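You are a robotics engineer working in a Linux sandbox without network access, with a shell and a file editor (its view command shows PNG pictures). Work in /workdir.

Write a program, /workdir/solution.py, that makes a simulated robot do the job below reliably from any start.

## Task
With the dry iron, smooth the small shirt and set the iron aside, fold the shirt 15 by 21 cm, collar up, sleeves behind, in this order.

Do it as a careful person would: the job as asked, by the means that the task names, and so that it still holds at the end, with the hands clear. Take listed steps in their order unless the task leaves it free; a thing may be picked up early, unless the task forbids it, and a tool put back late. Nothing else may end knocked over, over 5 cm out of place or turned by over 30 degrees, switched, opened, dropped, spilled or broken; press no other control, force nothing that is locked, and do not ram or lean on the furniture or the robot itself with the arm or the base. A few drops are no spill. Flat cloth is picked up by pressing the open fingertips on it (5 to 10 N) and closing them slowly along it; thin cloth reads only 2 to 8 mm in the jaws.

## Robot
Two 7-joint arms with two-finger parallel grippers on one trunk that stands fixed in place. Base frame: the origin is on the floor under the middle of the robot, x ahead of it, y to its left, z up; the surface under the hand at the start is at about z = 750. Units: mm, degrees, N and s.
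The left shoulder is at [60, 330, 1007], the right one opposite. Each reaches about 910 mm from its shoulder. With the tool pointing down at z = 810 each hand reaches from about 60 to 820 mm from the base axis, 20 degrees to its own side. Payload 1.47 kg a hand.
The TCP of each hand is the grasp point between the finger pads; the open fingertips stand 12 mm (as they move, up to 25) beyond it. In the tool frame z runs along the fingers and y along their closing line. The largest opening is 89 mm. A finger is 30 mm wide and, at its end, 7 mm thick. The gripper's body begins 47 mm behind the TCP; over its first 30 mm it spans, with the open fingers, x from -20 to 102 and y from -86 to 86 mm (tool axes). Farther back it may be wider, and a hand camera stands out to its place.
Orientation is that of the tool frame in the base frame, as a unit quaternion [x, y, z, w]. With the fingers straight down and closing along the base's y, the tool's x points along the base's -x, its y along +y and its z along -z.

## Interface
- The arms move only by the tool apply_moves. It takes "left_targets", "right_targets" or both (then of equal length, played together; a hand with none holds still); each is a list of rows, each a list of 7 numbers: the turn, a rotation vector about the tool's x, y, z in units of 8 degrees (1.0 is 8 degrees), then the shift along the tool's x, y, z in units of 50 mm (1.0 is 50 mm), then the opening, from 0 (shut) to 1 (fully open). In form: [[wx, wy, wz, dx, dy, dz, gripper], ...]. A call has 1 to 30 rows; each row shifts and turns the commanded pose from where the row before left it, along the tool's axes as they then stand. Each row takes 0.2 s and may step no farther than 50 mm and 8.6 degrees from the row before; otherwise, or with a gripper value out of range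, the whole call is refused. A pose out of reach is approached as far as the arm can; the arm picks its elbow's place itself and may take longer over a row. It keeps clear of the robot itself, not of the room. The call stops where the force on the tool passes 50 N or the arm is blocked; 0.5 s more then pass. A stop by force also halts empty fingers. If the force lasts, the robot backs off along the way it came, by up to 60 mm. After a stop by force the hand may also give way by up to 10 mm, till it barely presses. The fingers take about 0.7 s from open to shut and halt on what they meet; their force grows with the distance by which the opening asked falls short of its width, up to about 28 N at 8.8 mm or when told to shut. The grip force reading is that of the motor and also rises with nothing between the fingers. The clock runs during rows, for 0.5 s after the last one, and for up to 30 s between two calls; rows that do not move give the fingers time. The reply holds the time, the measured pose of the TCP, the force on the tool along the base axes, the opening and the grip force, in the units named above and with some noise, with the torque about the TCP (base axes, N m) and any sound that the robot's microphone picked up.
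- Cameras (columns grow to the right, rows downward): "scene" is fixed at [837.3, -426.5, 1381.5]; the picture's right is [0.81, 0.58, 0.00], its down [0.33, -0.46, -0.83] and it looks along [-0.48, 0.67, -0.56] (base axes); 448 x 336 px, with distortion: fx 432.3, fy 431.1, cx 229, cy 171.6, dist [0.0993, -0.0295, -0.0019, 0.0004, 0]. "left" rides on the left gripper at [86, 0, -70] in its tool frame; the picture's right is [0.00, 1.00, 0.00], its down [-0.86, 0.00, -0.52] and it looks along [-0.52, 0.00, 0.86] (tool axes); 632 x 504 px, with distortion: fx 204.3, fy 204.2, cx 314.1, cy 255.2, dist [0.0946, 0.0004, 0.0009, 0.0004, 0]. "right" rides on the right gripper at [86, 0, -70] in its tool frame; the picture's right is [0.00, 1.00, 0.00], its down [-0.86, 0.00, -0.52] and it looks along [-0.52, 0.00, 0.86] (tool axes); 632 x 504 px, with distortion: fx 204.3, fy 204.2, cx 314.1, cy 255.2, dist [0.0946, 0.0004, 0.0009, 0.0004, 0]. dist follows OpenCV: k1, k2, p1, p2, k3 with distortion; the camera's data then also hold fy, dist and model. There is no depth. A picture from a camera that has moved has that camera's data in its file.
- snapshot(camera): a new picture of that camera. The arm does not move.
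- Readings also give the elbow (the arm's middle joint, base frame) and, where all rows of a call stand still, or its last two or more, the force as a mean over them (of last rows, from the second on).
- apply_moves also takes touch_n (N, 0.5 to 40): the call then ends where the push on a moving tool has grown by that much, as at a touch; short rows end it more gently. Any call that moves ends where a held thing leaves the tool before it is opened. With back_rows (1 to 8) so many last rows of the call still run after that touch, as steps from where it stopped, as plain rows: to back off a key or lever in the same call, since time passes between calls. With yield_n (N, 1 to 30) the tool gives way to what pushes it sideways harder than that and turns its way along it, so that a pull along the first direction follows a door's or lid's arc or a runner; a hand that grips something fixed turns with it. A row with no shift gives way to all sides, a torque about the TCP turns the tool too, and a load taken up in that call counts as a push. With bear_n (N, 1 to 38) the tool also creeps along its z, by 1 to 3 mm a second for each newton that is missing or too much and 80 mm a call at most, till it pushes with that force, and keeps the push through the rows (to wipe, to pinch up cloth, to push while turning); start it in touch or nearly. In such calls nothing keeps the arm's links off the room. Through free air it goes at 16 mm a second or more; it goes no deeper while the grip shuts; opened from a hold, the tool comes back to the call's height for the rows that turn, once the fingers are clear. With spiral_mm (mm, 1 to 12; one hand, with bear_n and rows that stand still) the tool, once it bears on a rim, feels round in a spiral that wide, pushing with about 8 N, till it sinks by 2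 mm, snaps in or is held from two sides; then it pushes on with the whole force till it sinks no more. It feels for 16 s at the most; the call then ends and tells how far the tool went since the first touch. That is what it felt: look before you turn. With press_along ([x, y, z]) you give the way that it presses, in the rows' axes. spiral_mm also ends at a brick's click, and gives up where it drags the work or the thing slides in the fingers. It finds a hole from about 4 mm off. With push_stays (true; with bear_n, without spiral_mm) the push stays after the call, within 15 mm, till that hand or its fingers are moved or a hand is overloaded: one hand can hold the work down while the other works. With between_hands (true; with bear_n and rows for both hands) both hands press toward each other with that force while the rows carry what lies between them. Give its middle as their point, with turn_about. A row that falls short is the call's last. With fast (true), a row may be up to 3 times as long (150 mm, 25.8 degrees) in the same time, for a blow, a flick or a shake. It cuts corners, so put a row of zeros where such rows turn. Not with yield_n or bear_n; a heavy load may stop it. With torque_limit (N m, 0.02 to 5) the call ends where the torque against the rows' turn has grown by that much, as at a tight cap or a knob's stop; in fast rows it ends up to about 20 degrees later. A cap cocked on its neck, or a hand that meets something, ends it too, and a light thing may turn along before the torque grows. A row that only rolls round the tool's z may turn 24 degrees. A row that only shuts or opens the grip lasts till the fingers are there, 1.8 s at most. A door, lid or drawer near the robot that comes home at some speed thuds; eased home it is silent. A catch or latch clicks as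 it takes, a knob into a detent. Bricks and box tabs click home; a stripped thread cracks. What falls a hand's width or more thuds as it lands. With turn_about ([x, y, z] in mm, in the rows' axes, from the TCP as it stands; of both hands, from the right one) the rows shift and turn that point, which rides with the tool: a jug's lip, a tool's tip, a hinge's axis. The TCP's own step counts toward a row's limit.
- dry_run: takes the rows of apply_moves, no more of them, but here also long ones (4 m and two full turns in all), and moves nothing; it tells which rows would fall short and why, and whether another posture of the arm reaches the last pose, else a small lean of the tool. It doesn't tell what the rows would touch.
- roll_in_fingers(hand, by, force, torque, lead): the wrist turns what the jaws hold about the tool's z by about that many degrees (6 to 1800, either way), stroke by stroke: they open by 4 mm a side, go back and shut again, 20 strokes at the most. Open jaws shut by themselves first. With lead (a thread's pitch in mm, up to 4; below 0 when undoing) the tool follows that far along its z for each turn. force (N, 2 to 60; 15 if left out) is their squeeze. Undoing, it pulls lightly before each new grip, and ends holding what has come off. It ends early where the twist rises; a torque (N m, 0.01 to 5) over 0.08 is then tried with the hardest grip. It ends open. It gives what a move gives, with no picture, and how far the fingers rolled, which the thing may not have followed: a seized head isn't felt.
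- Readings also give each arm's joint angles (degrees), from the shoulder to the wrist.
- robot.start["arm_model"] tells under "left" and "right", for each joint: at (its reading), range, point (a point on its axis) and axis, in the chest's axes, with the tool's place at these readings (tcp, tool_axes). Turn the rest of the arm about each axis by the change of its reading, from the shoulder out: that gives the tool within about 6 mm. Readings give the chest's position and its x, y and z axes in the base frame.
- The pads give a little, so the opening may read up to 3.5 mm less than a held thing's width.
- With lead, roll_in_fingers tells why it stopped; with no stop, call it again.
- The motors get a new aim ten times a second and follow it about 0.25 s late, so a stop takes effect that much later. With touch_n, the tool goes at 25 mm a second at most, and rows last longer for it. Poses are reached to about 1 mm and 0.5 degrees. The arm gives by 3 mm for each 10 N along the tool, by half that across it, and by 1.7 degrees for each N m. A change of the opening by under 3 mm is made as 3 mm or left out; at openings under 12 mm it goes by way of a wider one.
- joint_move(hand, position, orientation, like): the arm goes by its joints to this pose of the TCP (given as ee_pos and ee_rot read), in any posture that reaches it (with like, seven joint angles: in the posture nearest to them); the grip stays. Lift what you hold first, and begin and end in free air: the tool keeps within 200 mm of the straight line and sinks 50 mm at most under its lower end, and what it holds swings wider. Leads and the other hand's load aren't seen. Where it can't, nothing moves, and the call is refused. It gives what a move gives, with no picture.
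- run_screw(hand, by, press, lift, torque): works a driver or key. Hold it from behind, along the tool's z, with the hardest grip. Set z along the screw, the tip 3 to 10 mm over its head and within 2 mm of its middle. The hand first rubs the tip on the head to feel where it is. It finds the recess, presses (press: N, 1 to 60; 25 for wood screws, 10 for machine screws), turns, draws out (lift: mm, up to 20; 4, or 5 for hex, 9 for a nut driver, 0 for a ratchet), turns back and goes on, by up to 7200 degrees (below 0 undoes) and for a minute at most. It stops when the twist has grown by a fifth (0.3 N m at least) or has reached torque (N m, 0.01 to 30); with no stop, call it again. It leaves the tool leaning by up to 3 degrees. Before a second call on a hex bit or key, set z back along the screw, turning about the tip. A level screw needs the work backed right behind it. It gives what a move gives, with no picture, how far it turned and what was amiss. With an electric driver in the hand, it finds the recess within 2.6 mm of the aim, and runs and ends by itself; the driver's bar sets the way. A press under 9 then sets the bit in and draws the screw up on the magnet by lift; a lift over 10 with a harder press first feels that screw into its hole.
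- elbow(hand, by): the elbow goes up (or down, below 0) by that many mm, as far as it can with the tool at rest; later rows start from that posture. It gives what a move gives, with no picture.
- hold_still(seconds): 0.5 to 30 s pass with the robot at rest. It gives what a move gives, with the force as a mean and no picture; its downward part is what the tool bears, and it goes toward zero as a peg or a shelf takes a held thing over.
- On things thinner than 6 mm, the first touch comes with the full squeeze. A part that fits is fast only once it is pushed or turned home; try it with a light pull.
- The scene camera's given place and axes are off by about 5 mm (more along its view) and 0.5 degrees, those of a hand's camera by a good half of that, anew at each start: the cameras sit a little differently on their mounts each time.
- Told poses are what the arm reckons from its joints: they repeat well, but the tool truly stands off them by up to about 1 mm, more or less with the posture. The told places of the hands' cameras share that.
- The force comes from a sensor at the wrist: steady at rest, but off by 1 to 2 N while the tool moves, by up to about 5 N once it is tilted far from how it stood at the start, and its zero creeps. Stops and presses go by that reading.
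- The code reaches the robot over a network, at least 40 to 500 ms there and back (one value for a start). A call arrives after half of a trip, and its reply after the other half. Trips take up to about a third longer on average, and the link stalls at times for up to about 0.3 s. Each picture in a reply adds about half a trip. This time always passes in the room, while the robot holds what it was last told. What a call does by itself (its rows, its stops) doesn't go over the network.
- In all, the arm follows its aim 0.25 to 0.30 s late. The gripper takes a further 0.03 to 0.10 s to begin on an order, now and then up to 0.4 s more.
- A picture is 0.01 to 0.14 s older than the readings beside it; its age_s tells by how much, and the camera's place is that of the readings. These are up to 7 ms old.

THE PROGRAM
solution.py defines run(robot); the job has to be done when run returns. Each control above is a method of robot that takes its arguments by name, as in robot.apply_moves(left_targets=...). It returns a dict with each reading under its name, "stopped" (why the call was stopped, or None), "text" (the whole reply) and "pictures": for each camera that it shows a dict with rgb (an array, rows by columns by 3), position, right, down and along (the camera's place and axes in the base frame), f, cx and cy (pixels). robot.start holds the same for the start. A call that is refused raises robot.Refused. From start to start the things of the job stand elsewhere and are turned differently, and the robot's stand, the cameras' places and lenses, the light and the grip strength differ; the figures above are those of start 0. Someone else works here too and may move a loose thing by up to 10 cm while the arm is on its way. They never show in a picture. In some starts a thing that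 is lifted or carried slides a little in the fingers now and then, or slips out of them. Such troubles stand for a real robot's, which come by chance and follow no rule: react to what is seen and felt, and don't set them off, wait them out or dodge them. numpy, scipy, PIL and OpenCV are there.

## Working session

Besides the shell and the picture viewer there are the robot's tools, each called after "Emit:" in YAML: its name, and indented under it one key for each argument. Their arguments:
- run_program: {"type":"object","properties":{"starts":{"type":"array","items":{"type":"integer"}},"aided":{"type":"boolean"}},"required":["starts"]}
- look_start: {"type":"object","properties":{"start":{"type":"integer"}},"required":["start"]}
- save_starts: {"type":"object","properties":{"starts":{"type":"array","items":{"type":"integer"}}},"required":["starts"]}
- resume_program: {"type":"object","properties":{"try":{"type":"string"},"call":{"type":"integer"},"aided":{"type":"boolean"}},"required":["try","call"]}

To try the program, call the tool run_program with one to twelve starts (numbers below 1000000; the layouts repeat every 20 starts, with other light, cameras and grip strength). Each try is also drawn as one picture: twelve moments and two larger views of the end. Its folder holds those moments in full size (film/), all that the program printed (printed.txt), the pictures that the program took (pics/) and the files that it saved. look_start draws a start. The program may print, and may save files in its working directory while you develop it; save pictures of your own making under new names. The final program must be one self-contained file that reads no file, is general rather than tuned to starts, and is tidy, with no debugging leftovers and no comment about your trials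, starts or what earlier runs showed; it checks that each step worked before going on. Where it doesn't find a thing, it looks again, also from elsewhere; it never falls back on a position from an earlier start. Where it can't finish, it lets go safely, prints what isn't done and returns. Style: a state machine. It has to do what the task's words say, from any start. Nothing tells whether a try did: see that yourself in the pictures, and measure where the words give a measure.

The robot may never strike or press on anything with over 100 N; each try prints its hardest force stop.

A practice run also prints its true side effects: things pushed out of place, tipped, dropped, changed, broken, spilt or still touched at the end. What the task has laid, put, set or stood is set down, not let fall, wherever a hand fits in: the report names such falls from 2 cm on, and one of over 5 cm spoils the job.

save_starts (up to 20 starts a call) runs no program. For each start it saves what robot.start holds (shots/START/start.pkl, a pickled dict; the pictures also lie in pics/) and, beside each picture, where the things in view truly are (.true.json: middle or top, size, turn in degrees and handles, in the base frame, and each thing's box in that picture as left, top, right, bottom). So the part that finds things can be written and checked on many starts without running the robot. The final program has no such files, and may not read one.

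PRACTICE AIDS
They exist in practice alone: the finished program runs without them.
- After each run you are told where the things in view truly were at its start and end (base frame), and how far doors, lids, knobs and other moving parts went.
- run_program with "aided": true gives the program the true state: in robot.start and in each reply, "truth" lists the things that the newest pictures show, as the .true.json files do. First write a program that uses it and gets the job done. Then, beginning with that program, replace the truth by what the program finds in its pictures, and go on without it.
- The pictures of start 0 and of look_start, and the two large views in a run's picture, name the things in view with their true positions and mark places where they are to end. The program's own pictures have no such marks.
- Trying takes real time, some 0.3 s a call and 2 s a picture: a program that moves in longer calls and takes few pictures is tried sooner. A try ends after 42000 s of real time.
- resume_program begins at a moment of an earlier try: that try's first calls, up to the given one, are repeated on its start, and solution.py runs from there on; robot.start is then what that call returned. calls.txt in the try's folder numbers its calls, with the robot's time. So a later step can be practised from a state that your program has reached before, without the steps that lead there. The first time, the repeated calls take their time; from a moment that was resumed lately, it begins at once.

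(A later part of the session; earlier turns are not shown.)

View /workdir/out/z.jpg

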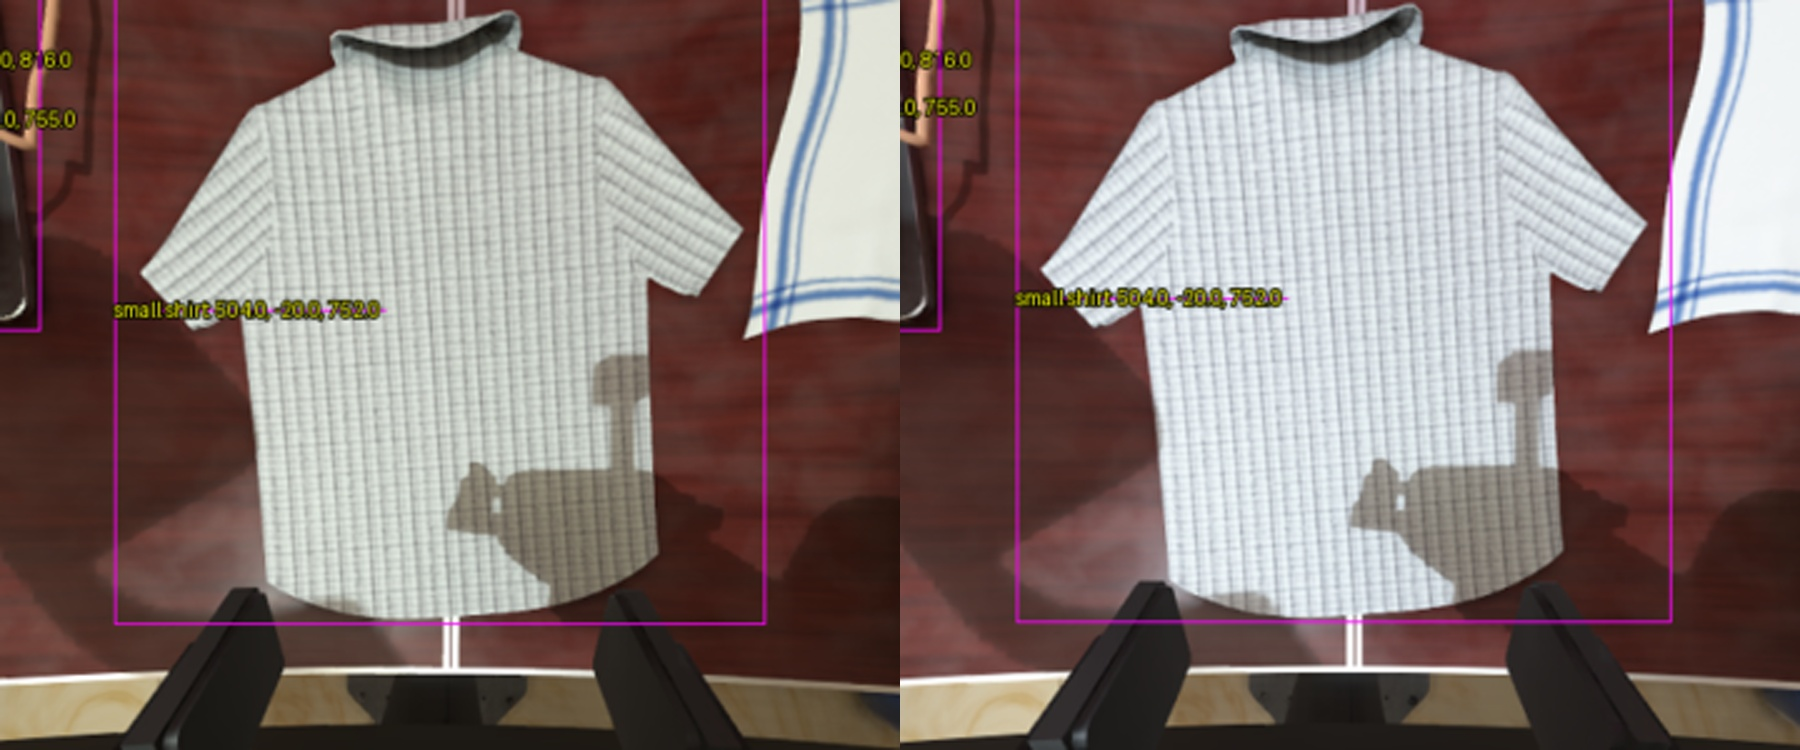

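```bash
cd /workdir; ls -la . dev tools runs shots | head -120
```

```text
.:
total 56
drwxr-xr-x  9 agent agent  4096 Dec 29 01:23 .
drwxr-xr-x 22 root  root   4096 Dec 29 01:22 ..
drwxr-xr-x  2 agent agent  4096 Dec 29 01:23 dev
drwxr-xr-x  2 agent agent  4096 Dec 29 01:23 out
drwxr-xr-x  2 agent agent  4096 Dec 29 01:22 pics
drwxr-xr-x 43 agent agent  4096 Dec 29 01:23 runs
drwxr-xr-x 29 agent agent  4096 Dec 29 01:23 shots
-rw-r--r--  1 agent agent 16308 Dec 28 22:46 solution.py
drwxr-xr-x  3 agent agent  4096 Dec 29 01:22 start0
drwxr-xr-x  2 agent agent  4096 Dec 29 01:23 tools

dev:
total 60
drwxr-xr-x 2 agent agent 4096 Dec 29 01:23 .
drwxr-xr-x 9 agent agent 4096 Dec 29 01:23 ..
-rw-r--r-- 1 agent agent 1738 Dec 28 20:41 e1.py
-rw-r--r-- 1 agent agent 4217 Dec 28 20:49 e2.py
-rw-r--r-- 1 agent agent 2812 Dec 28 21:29 e3.py
-rw-r--r-- 1 agent agent 9912 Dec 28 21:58 e4.py
-rw-r--r-- 1 agent agent 8255 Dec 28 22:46 e5.py
-rw-r--r-- 1 agent agent 4775 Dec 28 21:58 lib0.py
-rw-r--r-- 1 agent agent 3278 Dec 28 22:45 lib1.py

runs:
total 172
drwxr-xr-x 43 agent agent 4096 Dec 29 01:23 .
drwxr-xr-x  9 agent agent 4096 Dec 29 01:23 ..
drwxr-xr-x  2 agent agent 4096 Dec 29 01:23 003_start0
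drwxr-xr-x  2 agent agent 4096 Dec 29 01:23 004_start1
drwxr-xr-x  2 agent agent 4096 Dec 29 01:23 004_start2
drwxr-xr-x  2 agent agent 4096 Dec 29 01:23 004_start4
drwxr-xr-x  2 agent agent 4096 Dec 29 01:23 004_start7
drwxr-xr-x  2 agent agent 4096 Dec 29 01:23 005_start0
drwxr-xr-x  2 agent agent 4096 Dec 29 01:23 005_start1
drwxr-xr-x  2 agent agent 4096 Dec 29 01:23 005_start12
drwxr-xr-x  2 agent agent 4096 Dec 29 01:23 005_start13
drwxr-xr-x  2 agent agent 4096 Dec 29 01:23 005_start14
drwxr-xr-x  2 agent agent 4096 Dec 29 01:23 005_start16
drwxr-xr-x  2 agent agent 4096 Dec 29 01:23 005_start18
drwxr-xr-x  2 agent agent 4096 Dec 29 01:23 005_start19
drwxr-xr-x  2 agent agent 4096 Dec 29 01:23 005_start2
drwxr-xr-x  2 agent agent 4096 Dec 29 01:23 005_start5
drwxr-xr-x  2 agent agent 4096 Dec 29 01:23 005_start6
drwxr-xr-x  2 agent agent 4096 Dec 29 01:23 005_start8
drwxr-xr-x  2 agent agent 4096 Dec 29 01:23 007_start1
drwxr-xr-x  2 agent agent 4096 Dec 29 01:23 007_start119
drwxr-xr-x  2 agent agent 4096 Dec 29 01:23 007_start12
drwxr-xr-x  2 agent agent 4096 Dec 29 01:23 007_start14
drwxr-xr-x  2 agent agent 4096 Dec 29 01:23 007_start19
drwxr-xr-x  2 agent agent 4096 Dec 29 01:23 007_start27
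drwxr-xr-x  2 agent agent 4096 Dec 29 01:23 007_start39
drwxr-xr-x  2 agent agent 4096 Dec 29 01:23 007_start47
drwxr-xr-x  2 agent agent 4096 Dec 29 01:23 007_start59
drwxr-xr-x  2 agent agent 4096 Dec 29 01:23 007_start7
drwxr-xr-x  2 agent agent 4096 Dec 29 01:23 007_start79
drwxr-xr-x  2 agent agent 4096 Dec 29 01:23 007_start99
drwxr-xr-x  2 agent agent 4096 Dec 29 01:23 008_start0
drwxr-xr-x  2 agent agent 4096 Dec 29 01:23 008_start119
drwxr-xr-x  2 agent agent 4096 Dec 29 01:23 008_start14
drwxr-xr-x  2 agent agent 4096 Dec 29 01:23 008_start19
drwxr-xr-x  2 agent agent 4096 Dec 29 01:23 008_start27
drwxr-xr-x  2 agent agent 4096 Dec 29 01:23 008_start39
drwxr-xr-x  2 agent agent 4096 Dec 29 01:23 008_start47
drwxr-xr-x  2 agent agent 4096 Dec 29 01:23 008_start5
drwxr-xr-x  2 agent agent 4096 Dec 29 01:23 008_start59
drwxr-xr-x  2 agent agent 4096 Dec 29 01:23 008_start7
drwxr-xr-x  2 agent agent 4096 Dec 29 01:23 008_start79
drwxr-xr-x  2 agent agent 4096 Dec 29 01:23 008_start99

shots:
total 116
drwxr-xr-x 29 agent agent 4096 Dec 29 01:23 .
drwxr-xr-x  9 agent agent 4096 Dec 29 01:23 ..
drwxr-xr-x  3 agent agent 4096 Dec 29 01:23 0
drwxr-xr-x  3 agent agent 4096 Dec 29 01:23 1
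drwxr-xr-x  3 agent agent 4096 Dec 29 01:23 10
drwxr-xr-x  3 agent agent 4096 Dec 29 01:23 11
drwxr-xr-x  3 agent agent 4096 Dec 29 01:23 119
drwxr-xr-x  3 agent agent 4096 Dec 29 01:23 12
drwxr-xr-x  3 agent agent 4096 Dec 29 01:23 13
drwxr-xr-x  3 agent agent 4096 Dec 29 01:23 14
drwxr-xr-x  3 agent agent 4096 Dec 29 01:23 15
drwxr-xr-x  3 agent agent 4096 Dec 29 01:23 16
drwxr-xr-x  3 agent agent 4096 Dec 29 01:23 17
drwxr-xr-x  3 agent agent 4096 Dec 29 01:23 18
drwxr-xr-x  3 agent agent 4096 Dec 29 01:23 19
drwxr-xr-x  3 agent agent 4096 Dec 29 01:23 2
drwxr-xr-x  3 agent agent 4096 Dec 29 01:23 27
drwxr-xr-x  3 agent agent 4096 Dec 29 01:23 3
drwxr-xr-x  3 agent agent 4096 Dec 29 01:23 39
drwxr-xr-x  3 agent agent 4096 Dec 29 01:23 4
drwxr-xr-x  3 agent agent 4096 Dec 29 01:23 47
drwxr-xr-x  3 agent agent 4096 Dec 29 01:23 5
drwxr-xr-x  3 agent agent 4096 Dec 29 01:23 59
drwxr-xr-x  3 agent agent 4096 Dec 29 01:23 6
drwxr-xr-x  3 agent agent 4096 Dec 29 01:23 7
drwxr-xr-x  3 agent agent 4096 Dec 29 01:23 79
drwxr-xr-x  3 agent agent 4096 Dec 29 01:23 8
drwxr-xr-x  3 agent agent 4096 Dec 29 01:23 9
drwxr-xr-x  3 agent agent 4096 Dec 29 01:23 99

tools:
total 36
drwxr-xr-x 2 agent agent 4096 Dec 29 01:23 .
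drwxr-xr-x 9 agent agent 4096 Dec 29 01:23 ..
-rw-r--r-- 1 agent agent 2193 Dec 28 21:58 fake.py
-rw-r--r-- 1 agent agent 1766 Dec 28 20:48 kin.py
-rw-r--r-- 1 agent agent 1131 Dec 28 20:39 mont.py
-rw-r--r-- 1 agent agent 1134 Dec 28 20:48 o1.py
-rw-r--r-- 1 agent agent  786 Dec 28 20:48 sheet.py
-rw-r--r-- 1 agent agent 1713 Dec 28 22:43 vis.py
-rw-r--r-- 1 agent agent  553 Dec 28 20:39 z.py
```

```bash
cd /workdir; cat dev/lib0.py dev/lib1.py dev/e5.py
```

```text
import time, pickle, json
import numpy as np, cv2
from scipy.spatial.transform import Rotation as Rot
HANDS=('left','right')
def print(*a):
    with open('log.txt','a') as f: f.write(' '.join(str(x) for x in a)+'\n')
def down(yaw=0.,tilt=0.):
    """tool pointing down, turned by yaw about the vertical; tilt leans the fingers toward heading yaw"""
    return Rot.from_euler('z',yaw,degrees=True)*Rot.from_euler('y',180-tilt,degrees=True)
def out(yaw=0.,tilt=0.,roll=0.):
    return Rot.from_euler('z',yaw,degrees=True)*Rot.from_euler('y',-tilt,degrees=True)*Rot.from_euler('x',180,degrees=True)*Rot.from_euler('z',roll,degrees=True)
SH={'left':np.array([60.,330]),'right':np.array([60.,-330])}
def heading(h,p): d=np.array(p[:2])-SH[h]; return np.degrees(np.arctan2(d[1],d[0]))
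class Bot:
    def jm(s,h,p,R):
        a=heading(h,p)*(-1 if h=='left' else 1)
        s.last=s.r.joint_move(hand=h,position=[float(v) for v in p],orientation=[float(v) for v in R.as_quat()],like=[a,10,0,100,0,60,0])
        s.cmd[h]=s.meas(h)
    def __init__(s,robot):
        s.r=robot; s.last=robot.start
        s.cmd={h:s.meas(h) for h in HANDS}
        s.grip={h:(1.0 if s.last[h+'_finger_gap']>85 else (0.0 if s.last[h+'_grasp_force']>5 else s.last[h+'_finger_gap']/89)) for h in HANDS}
        s.t0=time.time()
    def meas(s,h): return np.array(s.last[h+'_ee_pos'],float),Rot.from_quat(s.last[h+'_ee_rot'])
    def sync(s):
        for h in HANDS: s.cmd[h]=s.meas(h)
    def log(s,tag,hs=HANDS):
        l=s.last
        print(f"[{tag}] t={l['time_s']} real={time.time()-s.t0:.0f} {str(l.get('stopped') or '')[:70]}")
        for h in hs:
            e=(s.cmd[h][1].inv()*s.meas(h)[1]).as_rotvec(degrees=True)
            print('   ',h[0],np.round(l[h+'_ee_pos'],1).tolist(),'F',l[h+'_force'],'gap',l[h+'_finger_gap'],l[h+'_grasp_force'],'q',[round(x) for x in l[h+'_joint angles']])
    def rows(s,h,poses):
        p,R=s.cmd[h]; out=[]
        for q,S,g in poses:
            out.append([*((R.inv()*S).as_rotvec(degrees=True)/8),*(R.inv().apply(q-p)/50),min(1.,max(0.,float(g)))])
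            p,R=q,S
        return [[float(v) for v in r] for r in out]
    def play(s,plans,**kw):
        n=len(next(iter(plans.values())))
        for i in range(0,n,30):
            a={h+'_targets':s.rows(h,pl[i:i+30]) for h,pl in plans.items()}
            if max(np.linalg.norm(r[3:6]) for v in a.values() for r in v)>1: raise RuntimeError('long row')
            s.last=s.r.apply_moves(**a,**kw)
            for h,pl in plans.items():
                q,S,g=pl[i:i+30][-1]; s.cmd[h]=(q,S); s.grip[h]=g
            short=[l for l in s.last['text'].split('\n') if 'out of reach' in l]
            if short: print('SHORT',short)
            if short or s.last['stopped'] or 'bear_n' in kw or 'touch_n' in kw:
                for h in plans: s.cmd[h]=s.meas(h)
            if s.last['stopped']: break
        return s.last
    def line(s,h,q,S=None,g=None,n=None,step=40,start=None):
        p,R,g0=start or (*s.cmd[h],s.grip[h])
        q=np.array(q,float); S=R if S is None else S; g=g0 if g is None else g
        w=(R.inv()*S).as_rotvec()
        n=n or max(1,int(np.ceil(np.linalg.norm(q-p)/step)),int(np.ceil(np.degrees(np.linalg.norm(w))/7.5)))
        return [(p+(q-p)*k/n,R*Rot.from_rotvec(w*k/n),g0+(g-g0)*k/n) for k in range(1,n+1)]
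    def go(s,h,q,S=None,g=None,step=40,n=None,**kw):
        return s.play({h:s.line(h,q,S,g,step=step,n=n)},**kw)
    def go2(s,tg,step=40,n=None,**kw):
        n=n or max(len(s.line(h,*t,step=step)) for h,t in tg.items())
        return s.play({h:s.line(h,*t,n=n) for h,t in tg.items()},**kw)
    def snap(s,c):
        r=s.r.snapshot(camera=c); s.last=r if 'left_ee_pos' in r else s.last
        s.truth=r.get('truth'); return r['pictures'][c]
def thing(truth,name):
    if isinstance(truth,dict): truth=truth['things']
    for t in truth or []:
        if t['name']==name: return t

def frame(sh):
    oc=np.array(sh['own_corners'])[:,:2]; O=(oc[0]+oc[1])/2; u=np.array(sh['neck'][:2])-O; u/=np.linalg.norm(u)
    v=np.array([-u[1],u[0]]); v=v if v[1]>0 else -v
    return O,u,v

def sh_str(tr):
    t=thing(tr,'small shirt')
    return 'no shirt' if t is None else f"shirt c{[int(x) for x in t['centre']]} oc{[[int(x) for x in p] for p in t['own_corners']]} neck{[int(x) for x in t['neck']]} top{t['top_z']} open{t['lies_open']}"
def ir_str(tr):
    t=thing(tr,'dry iron'); return 'no iron' if t is None else f"iron h{t['handles'][0]} yaw{t['yaw']} tilt{t['tilt']}"
def dry(b,plans):
    r=b.r.dry_run(**{h+'_targets':b.rows(h,pl) for h,pl in plans.items()}); return r['text']
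def ang(v): return float(np.degrees(np.arctan2(v[1],v[0])))
def wrap(a): return (a+180)%360-180
def ztouch(t): t=np.radians(abs(t)); return 752.5+24.5*np.cos(t)+15*np.sin(t)

TP=np.array([[0,-154],[0,154],[347,131],[347,-131],[380,0.]])
class Fr:
    def __init__(s,O,u): s.O=np.array(O,float); s.u=np.array(u,float); s.v=np.array([-u[1],u[0]])
    def W(s,U,V,z=None):
        p=s.O+U*s.u+V*s.v; return p if z is None else np.r_[p,z]
    def L(s,p): d=np.array(p[:2])-s.O; return np.array([d@s.u,d@s.v])
def pts(tr):
    t=thing(tr,'small shirt'); return np.array(t['own_corners']+[t['neck']],float)
def fit(tr,idx=(0,1,2,3,4)):
    P=pts(tr)[list(idx),:2]; T=TP[list(idx)]
    a=(P-P.mean(0))@[1,1j]; t=(T-T.mean(0))@[1,1j]; r=(a*t.conj()).sum(); r/=abs(r)
    O=P.mean(0)@[1,1j]-r*(T.mean(0)@[1,1j]); return Fr([O.real,O.imag],[r.real,r.imag])
def rel(tr,F):
    try: return str([[int(round(x)) for x in (*F.L(p),p[2]-750)] for p in pts(tr)])+' top %s'%thing(tr,'small shirt')['top_z']
    except Exception as e: return 'no shirt'
def V3(v): return np.r_[v,0.]
def look(b,c,F,tag,z=975):
    b.go2({'left':([360,330,960],out(0,0),1),'right':([c[0]-165,c[1],z],out(0,31),1)},step=48)
    b.snap('right'); print(tag,rel(b.truth,F))
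def hold(p,R,g,n): return [(p,R,g)]*n


def jm(b,h,p,R,j7=None):
    a=heading(h,p); sg=-1 if h=='left' else 1
    x=R.apply([1,0,0]); y=wrap(ang(x)-a)
    like=[sg*a-20,35,30,100,-25,55,float(np.clip(-sg*y+12,-172,172)) if j7 is None else j7]
    b.last=b.r.joint_move(hand=h,position=[float(v) for v in p],orientation=[float(v) for v in R.as_quat()],like=like); b.cmd[h]=b.meas(h)
def short(b,h='left'):
    l=b.last; return f"t{l['time_s']} {np.round(l[h+'_ee_pos']).astype(int).tolist()} F{l[h+'_force']} T{l[h+'_wrist_torque']} gap{l[h+'_finger_gap']} j7={l[h+'_joint angles'][6]:.0f} {ir_str(l['truth'])}"
def run(robot):
    try: main(robot)
    except Exception:
        import traceback; print(traceback.format_exc())
KEY={0: [434.1, 434.5, 1068.9, 458.8, -60.6, 990.1], 1: [396.5, 238.6, 1091.5, 459.7, -51.8, 1015.2], 2: [416.0, 203.5, 1076.1, 381.2, -88.5, 1080.3], 3: [392.8, 361.8, 1088.4, 389.9, -39.3, 1091.2], 4: [435.1, 309.9, 1037.0, 441.9, -136.7, 1026.4], 5: [326.0, 629.3, 1091.0, 452.1, -97.2, 1035.0], 6: [382.2, 372.5, 1057.9, 531.7, -18.0, 1008.9], 7: [404.8, 361.2, 1035.9, 450.6, -107.3, 1002.0], 8: [429.9, 475.4, 1050.2, 462.5, -7.3, 1088.6], 9: [296.1, 654.0, 1073.0, 375.0, -115.4, 1074.0], 10: [494.3, 399.6, 1038.6, 455.4, -82.1, 1032.8], 11: [417.9, 198.5, 1017.3, 593.8, -218.0, 988.5], 12: [415.2, 299.1, 1043.4, 384.2, -75.0, 1080.6], 13: [441.3, 300.6, 1026.6, 441.2, -139.2, 1028.6], 14: [323.1, 631.8, 984.9, 440.2, -142.1, 1063.1], 15: [469.2, 425.4, 1041.3, 501.8, -11.6, 986.8], 16: [411.7, 211.2, 1085.1, 444.3, -129.4, 1047.2], 17: [449.2, 445.9, 1043.2, 457.3, -65.7, 1008.6], 18: [441.4, 337.3, 1052.5, 497.5, -10.2, 1003.3], 19: [261.9, 675.9, 1085.4, 520.9, -71.0, 1041.8], 27: [469.7, 398.4, 1064.0, 462.2, -23.8, 1061.9], 39: [396.2, 358.1, 1057.4,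 384.3, -76.0, 1092.0], 47: [501.4, 374.0, 1017.7, 388.2, -54.8, 1070.3], 59: [429.7, 334.7, 1062.7, 459.0, -58.7, 1005.7], 79: [494.1, 412.1, 1048.2, 458.8, -61.0, 1015.4], 99: [373.1, 370.7, 1093.2, 460.9, -41.7, 1007.5], 119: [261.7, 676.0, 1019.7, 458.6, -63.2, 1021.8]}
def which(robot):
    p=np.r_[robot.start['left_ee_pos'],robot.start['right_ee_pos']]
    return min(KEY,key=lambda k:np.linalg.norm(p-KEY[k]))

def take(robot,b,tr,rev):
    h=np.array(thing(tr,'dry iron')['handles'][0]); y0=-180 if rev else 0; R=out(y0); gp=h+[-4,0,-4]
    jm(b,'right',[330,-420,950],out(50,40))
    jm(b,'left',h+[-4,0,70],R,-170 if rev else 0); b.log('above',('left',))
    b.go('left',gp,R,g=0.5,step=25); b.go('left',gp,g=0.); b.log('shut',('left',))
    b.go('left',gp+[0,0,32],step=12); print('lift',short(b)); return gp,y0
def put(b,gp,y0):
    b.go('left',gp+[0,0,32],out(y0),step=25); print('back',short(b))
    b.go('left',gp-[0,0,8],step=5,touch_n=8); print('down',short(b))
    b.go('left',b.cmd['left'][0],g=0.55); b.go('left',b.cmd['left'][0]+[-20,0,110]); print(short(b))
def pull_test(robot,b,tr,quasi):
    gp,y0=take(robot,b,tr,False); p=gp+[0,0,32]
    if quasi:
        for k in range(1,16): b.go('left',p-[20*k,0,0],n=2); print(short(b))
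        b.snap('scene')
        for k in range(12,-1,-3): b.go('left',p-[20*k,0,0],step=15); print(short(b))
    else:
        for step in (10,30):
            for k in (1,2,3): b.go('left',p-[90*k,0,0],step=step); print(step,short(b))
            b.go('left',p,step=25); print('home',short(b))
    put(b,gp,y0)
def iron_test(robot,b,tr,head,bear,step,rev=True,tilt=0,dwell=0):
    F=fit(tr); c=F.W(175,0); gp,y0=take(robot,b,tr,rev); z=gp[2]+32
    def carry(f): return (np.r_[gp[:2]+(c-gp[:2])*f,z],out(y0+head*min(1,f*1.25)),0)
    for f0 in (0,.25,.5,.75):
        b.play({'left':[carry(f0+.25*k/6) for k in range(1,7)]}); print('carry',short(b))
    b.snap('scene'); Ri=out(y0+head)
    b.go('left',np.r_[c,gp[2]+2],step=12); b.go('left',np.r_[c,gp[2]-12],step=5,touch_n=3); print('touch',short(b))
    sg=1 if F.v[1]>0 else -1
    path=[(175,0,0),(60,0,0),(60,90,0),(220,90,0),(220,140,0),(200,0,0),(200,-110,0),(50,-100,0),(60,0,0),(175,0,0)]
    if tilt: path=[(175,0,0),(175,0,tilt),(60,0,tilt),(60,-80,tilt),(200,-110,tilt),(200,100,tilt),(60,100,tilt),(175,0,tilt),(175,0,0)]
    for i,(U,V,t) in enumerate(path):
        dn=[float(x) for x in b.cmd['left'][1].inv().apply([0,0,-1])]
        b.go('left',F.W(U,sg*V,b.cmd['left'][0][2]),out(y0+head,t),step=step,n=3 if i==0 else None,bear_n=bear,press_along=dn)
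        print(U,V,short(b)); print('      ',rel(b.last['truth'],F))
        if i in(2,7): b.snap('scene')
        if i in(4,6): b.snap('right')
    if dwell: b.last=robot.hold_still(seconds=dwell)
    b.go('left',np.r_[b.cmd['left'][0][:2],z],step=12); print('up',short(b))
    b.go('left',*carry(1)); b.play({'left':[carry(1-k/24) for k in range(1,25)]})
    put(b,gp,y0)
    b.go('right',[c[0]-140,c[1],900],out(0,31),step=48); b.snap('right')
    look(b,c,F,'end')

def turn(robot,b,F,target,shift):
    c=F.W(175,0); da=wrap(target-ang(F.u)); g=0.4; z=776.5
    bias=0
    def at(h,f):
        cc=c+np.array([0,25.])*min(1,3*f)+np.array([0,shift-25.])*f**3; t=da*(f-0.5)
        e=np.radians(90+t); r=120*(1 if h=='left' else -1)
        back=-45*np.array([np.sin(e),-np.cos(e)])
        return cc+r*np.array([np.cos(e),np.sin(e)])+back,out(t,0)
    for h in HANDS: jm(b,h,np.r_[at(h,0)[0]+[-20,40 if h=='left' else -40],860],at(h,0)[1])
    b.go2({h:(np.r_[at(h,0)[0],z+20],at(h,0)[1],g) for h in HANDS},step=30)
    b.go2({h:(np.r_[at(h,0)[0],z+2],None,g) for h in HANDS},step=10)
    b.play({h:[(np.r_[at(h,f)[0],z],at(h,f)[1],g) for f in np.r_[0,0,np.linspace(0,1,17)]] for h in HANDS},bear_n=3)
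    b.log('turned')
    b.go2({h:(b.cmd[h][0]+[0,0,80],None,g) for h in HANDS})
    look(b,c+[0,25],F,'after turn'); F=fit(b.truth); print(' frame',F.W(175,0).round(),round(ang(F.u)),rel(b.truth,F)); return F

def side(robot,b,F,s,st,drag=0):
    o=s*F.v; op=st['op']; g=op/89
    G={'hem':(st['hem'][0],st['hem'][1]),'sleeve':st['sleeve']}
    k=sorted(G,key=lambda k:F.W(G[k][0],0)[1]); who={'right':k[0],'left':k[1]}
    a=ang(F.u if F.u[1]>0 else -F.u); R={'left':out(a),'right':out(a-180)}
    hs=HANDS; Vin={h:G[who[h]][1] for h in hs}; P={h:F.W(G[who[h]][0],s*(Vin[h]+op/2)) for h in hs}
    b.go('right',[b.cmd['right'][0][0],-280,950],step=48)
    for h in hs: jm(b,h,np.r_[P[h]+[-15,30 if h=='left' else -30],850],R[h])
    b.go2({h:(np.r_[P[h],795],R[h],g) for h in hs},step=30)
    b.go2({h:(np.r_[P[h],779],R[h],g) for h in hs},step=10); b.log('low',hs)
    sh=V3(o)*(-op/2)*st['asym']; ks=[k for k in np.arange(op-7,10,-7)]+[0]
    b.play({h:hold(np.r_[P[h],776],R[h],g,2)+[(np.r_[P[h],776]+sh*min(1,1-k/op+st['lead']),R[h],k/89) for k in ks]+[(np.r_[P[h],776]+sh*1.02,R[h],0)] for h in hs},bear_n=7)
    b.log('pinch',hs); print('  ',rel(b.last['truth'],F)); b.snap('left'); b.snap('right')
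    T0={h:b.cmd[h][0]-[0,0,24] for h in hs}
    axis=np.cross([0,0,1],-V3(o))
    def at(h,th,extra=0,dz=0,g=0):
        d=Vin[h]-75; f=th/np.pi
        p=F.W(F.L(T0[h])[0],s*(75+d*np.cos(th)+st['short']*f-extra),755+0.85*d*np.sin(th)+st['h']*f+dz)+V3(o)*drag
        S=Rot.from_rotvec(axis*np.radians(st['lean'])*f)*R[h]
        return (p-S.apply([0,0,24]),S,g)
    F2=Fr(F.O+o*drag,F.u)
    if drag:
        b.play({h:b.line(h,at(h,0,dz=5)[0],n=int(drag/22)+1) for h in hs}); print('drag',rel(b.last['truth'],F2))
    b.play({h:[at(h,t) for t in np.radians(np.linspace(0,180,13)[1:])] for h in hs}); b.log('arc',hs)
    b.snap('scene'); print('  ',rel(b.truth,F2))
    sw=st['sweep']
    b.play({h:[at(h,np.pi,1,0,.3),at(h,np.pi,2,1,.3),at(h,np.pi,2+sw*.5,10,.3),at(h,np.pi,2+sw,30,.3),at(h,np.pi,2+sw,60,.3),at(h,np.pi,2+sw,100,.3)] for h in hs})
    look(b,F2.W(175,0),F2,f'after side {s}',z=940); return F2

def half(robot,b,F,st):
    neck=pts(b.truth)[4]; Un,Vn=F.L(neck); F=Fr(F.O+F.u*(Un-380)+F.v*Vn,F.u)
    h='left' if F.u[1]<0 else 'right'; other='right' if h=='left' else 'left'
    a=ang(F.v if F.v[0]>0 else -F.v); R=out(a)
    op=st['hop']; g=op/89; U0=st['hU']; P=F.W(U0+op/2,0)
    b.go(other,[300,480 if other=='left' else -480,950],out(0,0),step=48)
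    jm(b,h,np.r_[P,850],R); b.go(h,np.r_[P,810],R,g,step=30); b.snap(h)
    sh=-V3(F.u)*op/2*st.get('hasym',1); ks=[k for k in np.arange(op-8,10,-8)]+[0]
    if 'hz' in st: b.go(h,np.r_[P,st['hz']],step=10); kw={}
    else: b.go(h,np.r_[P,785],step=10); b.go(h,np.r_[P,768],step=5,touch_n=4); kw=dict(bear_n=6)
    p=b.cmd[h][0]
    b.play({h:hold(p,R,g,1)+[(p+sh*(1-k/op),R,k/89) for k in ks]+[(p+sh*1.02,R,0)]},**kw); b.log('pinch',(h,)); b.snap(h)
    U1=F.L(b.cmd[h][0])[0]
    axis=np.cross([0,0,1],-V3(F.u)); d=U1-170
    def at(th,extra=0,dz=0,g=0):
        f=th/np.pi; p=F.W(170+d*np.cos(th)+14*f-extra,0,759+0.85*d*np.sin(th)+18*f+dz)
        S=Rot.from_rotvec(axis*np.radians(st['hlean'])*f)*R
        return (p-S.apply([0,0,24]),S,g)
    T=np.radians(np.linspace(0,180,19)[1:])
    b.play({h:[at(t) for t in T]}); b.log('arc',(h,)); b.snap('scene'); print('  ',rel(b.truth,F))
    b.play({h:[at(np.pi,1,0,.4),at(np.pi,2,1,.4),at(np.pi,15,8,.4),at(np.pi,30,25,.4),at(np.pi,40,55,.4),at(np.pi,45,95,.4)]})
    look(b,F.W(70,0),F,'after half',z=900); b.snap('scene')

STY={
 7:dict(op=40,hem=(22,129),sleeve=(233,188),asym=1,lead=.25,lean=20,sweep=10,h=10,short=6,hop=50,hU=342,hlean=30),
 27:dict(op=46,hem=(22,122),sleeve=(236,182),asym=1,lead=.25,lean=0,sweep=15,h=10,short=6,hop=46,hU=348,hlean=45,hz=783,hasym=0),
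 47:dict(op=50,hem=(25,116),sleeve=(250,168),asym=1,lead=0,lean=30,sweep=10,h=10,short=6,hop=70,hU=325,hlean=45),
 5:dict(op=40,hem=(22,129),sleeve=(245,178),asym=1,lead=.25,lean=10,sweep=0,h=10,short=6,hop=50,hU=342,hlean=0),
}
def main(robot):
    b=Bot(robot); tr=robot.start['truth']; k=which(robot); F=fit(tr); print(k)
    if k==0: return pull_test(robot,b,tr,True)
    if k==19: return iron_test(robot,b,tr,138,3,15)
    if k==39: return iron_test(robot,b,tr,138,9,15,dwell=30)
    if k==59: return iron_test(robot,b,tr,138,15,15)
    if k==79: return iron_test(robot,b,tr,160,6,28)
    if k==99: return iron_test(robot,b,tr,90,6,15,rev=False)
    if k==119: return iron_test(robot,b,tr,25,6,12,rev=False)
    if k==14: return iron_test(robot,b,tr,140,6,15,tilt=28)
    st=STY[k]; print(st)
    F=turn(robot,b,F,-90,55 if k==5 else 25); s=-1 if F.v[0]>0 else 1
    F=side(robot,b,F,s,st,drag=155 if k==5 else 135)
    s=-s; F=fit(b.truth,(1,2,4) if s>0 else (0,3,4)); print(' frame',F.W(175,0).round(),round(ang(F.u)),rel(b.truth,F))
    F=side(robot,b,F,s,st)
    half(robot,b,F,st)
```

```bash
cd /workdir; cat tools/fake.py tools/kin.py tools/vis.py tools/sheet.py
```

```text
"""kinematic stand-in for the robot: catches coding errors and too-long rows"""
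import sys,pickle,json,glob,os,numpy as np,importlib.util
from scipy.spatial.transform import Rotation as Rot
class Refused(Exception): pass
class Fake:
    Refused=Refused
    def __init__(s,n):
        s.start=pickle.load(open(f'/workdir/shots/{n}/start.pkl','rb'))
        th={}
        for f in glob.glob(f'/workdir/shots/{n}/pics/*.true.json'):
            for t in json.load(open(f))['things']: th[t['name']]=t
        s.start['truth']=list(th.values()); s.st=dict(s.start); s.st['stopped']=None; s.st['text']=''; s.t=0; s.n=0
    def rep(s): s.t+=0.8; s.n+=1; s.st['time_s']=round(s.t,1); return dict(s.st)
    def apply_moves(s,left_targets=None,right_targets=None,**kw):
        if left_targets and right_targets: assert len(left_targets)==len(right_targets)
        for h,rows in (('left',left_targets),('right',right_targets)):
            if not rows: continue
            assert len(rows)<=30
            p=np.array(s.st[h+'_ee_pos']); R=Rot.from_quat(s.st[h+'_ee_rot'])
            for r in rows:
                assert np.linalg.norm(r[:3])*8<=8.6,('turn',r); assert np.linalg.norm(r[3:6])<=1,('shift',r); assert 0<=r[6]<=1
                p=p+R.apply(np.array(r[3:6])*50); R=R*Rot.from_rotvec(np.array(r[:3])*8,degrees=True)
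            s.st[h+'_ee_pos']=p.tolist(); s.st[h+'_ee_rot']=R.as_quat().tolist()
        s.t+=0.2*len(left_targets or right_targets); return s.rep()
    def joint_move(s,hand,position,orientation,like=None):
        s.st[hand+'_ee_pos']=position; s.st[hand+'_ee_rot']=orientation; s.t+=3; return s.rep()
    def snapshot(s,camera): return s.rep()
    def hold_still(s,seconds): s.t+=seconds; return s.rep()
    def dry_run(s,**k): return dict(text='every row is in reach')
if __name__=='__main__':
    os.chdir('/tmp'); sp=importlib.util.spec_from_file_location('sol','/workdir/solution.py'); m=importlib.util.module_from_spec(sp); sp.loader.exec_module(m)
    for n in sys.argv[1:]:
        open('log.txt','w').close(); r=Fake(n); m.run(r); t=open('log.txt').read()
        print(n,'calls',r.n,'t',round(r.t),t[t.find('Traceback'):][-600:] if 'Traceback' in t else 'ok')
import pickle,numpy as np
from scipy.spatial.transform import Rotation as Rot
from scipy.optimize import least_squares
d=pickle.load(open('/workdir/shots/0/start.pkl','rb'))
AM=d['arm_model']; CH=np.array([0,0,1007.])
def fk(h,q,full=False):
    m=AM[h]; R=np.eye(3); t=np.zeros(3); pts=[]
    for a,p,q0,qi in zip(m['axis'],m['point'],m['at'],q):
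        a=np.array(a)/np.linalg.norm(a); p=np.array(p)
        pts.append(R@p+t+CH)
        S=Rot.from_rotvec(a*np.radians(qi-q0)).as_matrix()
        t=t+R@(p-S@p); R=R@S
    P=R@np.array(m['tcp'])+t+CH; T=R@np.array(m['tool_axes']).T
    return (P,T,pts) if full else (P,T)
def ik(h,P,T,q0):
    rg=np.array(AM[h]['range'])
    def f(q):
        p,t=fk(h,q); return np.r_[p-P,Rot.from_matrix(t@T.T).as_rotvec()*300,0.003*(q-q0)]
    r=least_squares(f,q0,bounds=(rg[:,0],rg[:,1]))
    return r.x,np.linalg.norm(r.fun[:6])
def out(yaw=0,tilt=0): return (Rot.from_euler('z',yaw,degrees=True)*Rot.from_euler('y',-tilt,degrees=True)*Rot.from_euler('x',180,degrees=True))
if __name__=='__main__':
    np.set_printoptions(precision=1,suppress=True)
    for h in AM:
        P,T,pts=fk(h,np.zeros(7),True); print(h,P,T,np.array(pts))
    for z in (762,856):
        for tilt in (0,10,20,30,40,50):
            lo,hi=600,950
            for _ in range(9):
                m=(lo+hi)/2
                q,e=ik('left',np.array([60+m,330,z]),out(0,tilt).as_matrix(),np.array([0,60,0,60,0,60,0.]))
                if e<0.5: lo=m;ql=q
                else: hi=m
            print(z,tilt,round(lo),ql)
    for P,y,t in (([600,350,856],0,30),([300,100,856],-45,30),([350,-100,856],-45,30),([300,-150,856],-30,30),([400,0,1000],0,31)):
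        print(P,ik('left',np.array(P,float),out(y,t).as_matrix(),np.array([30,20,0,100,0,60,0.])))
import json,cv2,numpy as np,pickle
def load(f):
    d=json.load(open(f[:-4]+'.json')); d={k:(np.array(v) if isinstance(v,list) else v) for k,v in d.items()}
    d['rgb']=cv2.imread(f)[:,:,::-1].copy(); return d
def project(c,P):
    D=np.asarray(P,float)-c['position']; z=D@c['along']; z=np.where(z>1,z,np.nan); x=D@c['right']/z; y=D@c['down']/z
    k1,k2,p1,p2,k3=c['dist']; r=x*x+y*y; g=1+k1*r+k2*r*r+k3*r**3
    return np.stack([c['cx']+c['f']*(x*g+2*p1*x*y+p2*(r+2*x*x)),c['cy']+c['fy']*(y*g+p1*(r+2*y*y)+2*p2*x*y)],-1)
def ortho(c,x0,x1,y0,y1,z=752,res=1.):
    """rows: x falling (far at top), cols: y falling (left at left)"""
    X,Y=np.meshgrid(np.arange(x1,x0,-res),np.arange(y1,y0,-res),indexing='ij')
    uv=np.nan_to_num(project(c,np.stack([X,Y,np.full_like(X,z)],-1)),nan=-9).astype(np.float32)
    return cv2.remap(c['rgb'],uv[...,0],uv[...,1],cv2.INTER_CUBIC)
def grid(im,x0,x1,y0,y1,res,step=50):
    im=im[:,:,::-1].copy()
    for x in range(int(np.ceil(x0/step))*step,int(x1),step):
        r=int(round((x1-x)/res)); cv2.putText(im,str(x),(0,r),0,0.4,(0,255,255),1)
        for y in range(int(np.ceil(y0/step))*step,int(y1),step):
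            cv2.drawMarker(im,(int(round((y1-y)/res)),r),(0,200,0),cv2.MARKER_CROSS,5)
    for y in range(int(np.ceil(y0/step))*step,int(y1),step): cv2.putText(im,str(y),(int((y1-y)/res),10),0,0.4,(0,255,255),1)
    return im
def ray(c,uv):
    K=np.array([[c['f'],0,c['cx']],[0,c['fy'],c['cy']],[0,0,1]])
    n=cv2.undistortPoints(np.array(uv,float).reshape(-1,1,2),K,np.array(c['dist'],float)).reshape(-1,2)
    return n[:,:1]*c['right']+n[:,1:]*c['down']+c['along']
def unproject(c,uv,z):
    d=ray(c,uv); return c['position']+d*((z-c['position'][2])/d[:,2:])
import sys,cv2,numpy as np,os
# usage: sheet.py out cols scale files...
o,c,sc=sys.argv[1],int(sys.argv[2]),float(sys.argv[3]); ims=[]
for f in sys.argv[4:]:
    im=cv2.imread(f); ims.append((f,im))
W=int(max(i.shape[1] for _,i in ims)*sc); H=int(max(i.shape[0] for _,i in ims)*sc)
T=[]
for f,im in ims:
    k=min(W/im.shape[1],H/im.shape[0]); im=cv2.resize(im,None,fx=k,fy=k,interpolation=cv2.INTER_AREA if k<1 else cv2.INTER_CUBIC)[:H,:W]
    t=np.zeros((H,W,3),np.uint8); t[:im.shape[0],:im.shape[1]]=im
    cv2.putText(t,f.split('/')[-3][-8:]+'/'+os.path.basename(f)[:-4] if f.count('/')>2 else f[-30:-4],(3,14),0,0.45,(0,255,255),1); T.append(t)
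while len(T)%c: T.append(np.zeros((H,W,3),np.uint8))
cv2.imwrite(o,np.vstack([np.hstack(T[i:i+c]) for i in range(0,len(T),c)]),[1,88])
```

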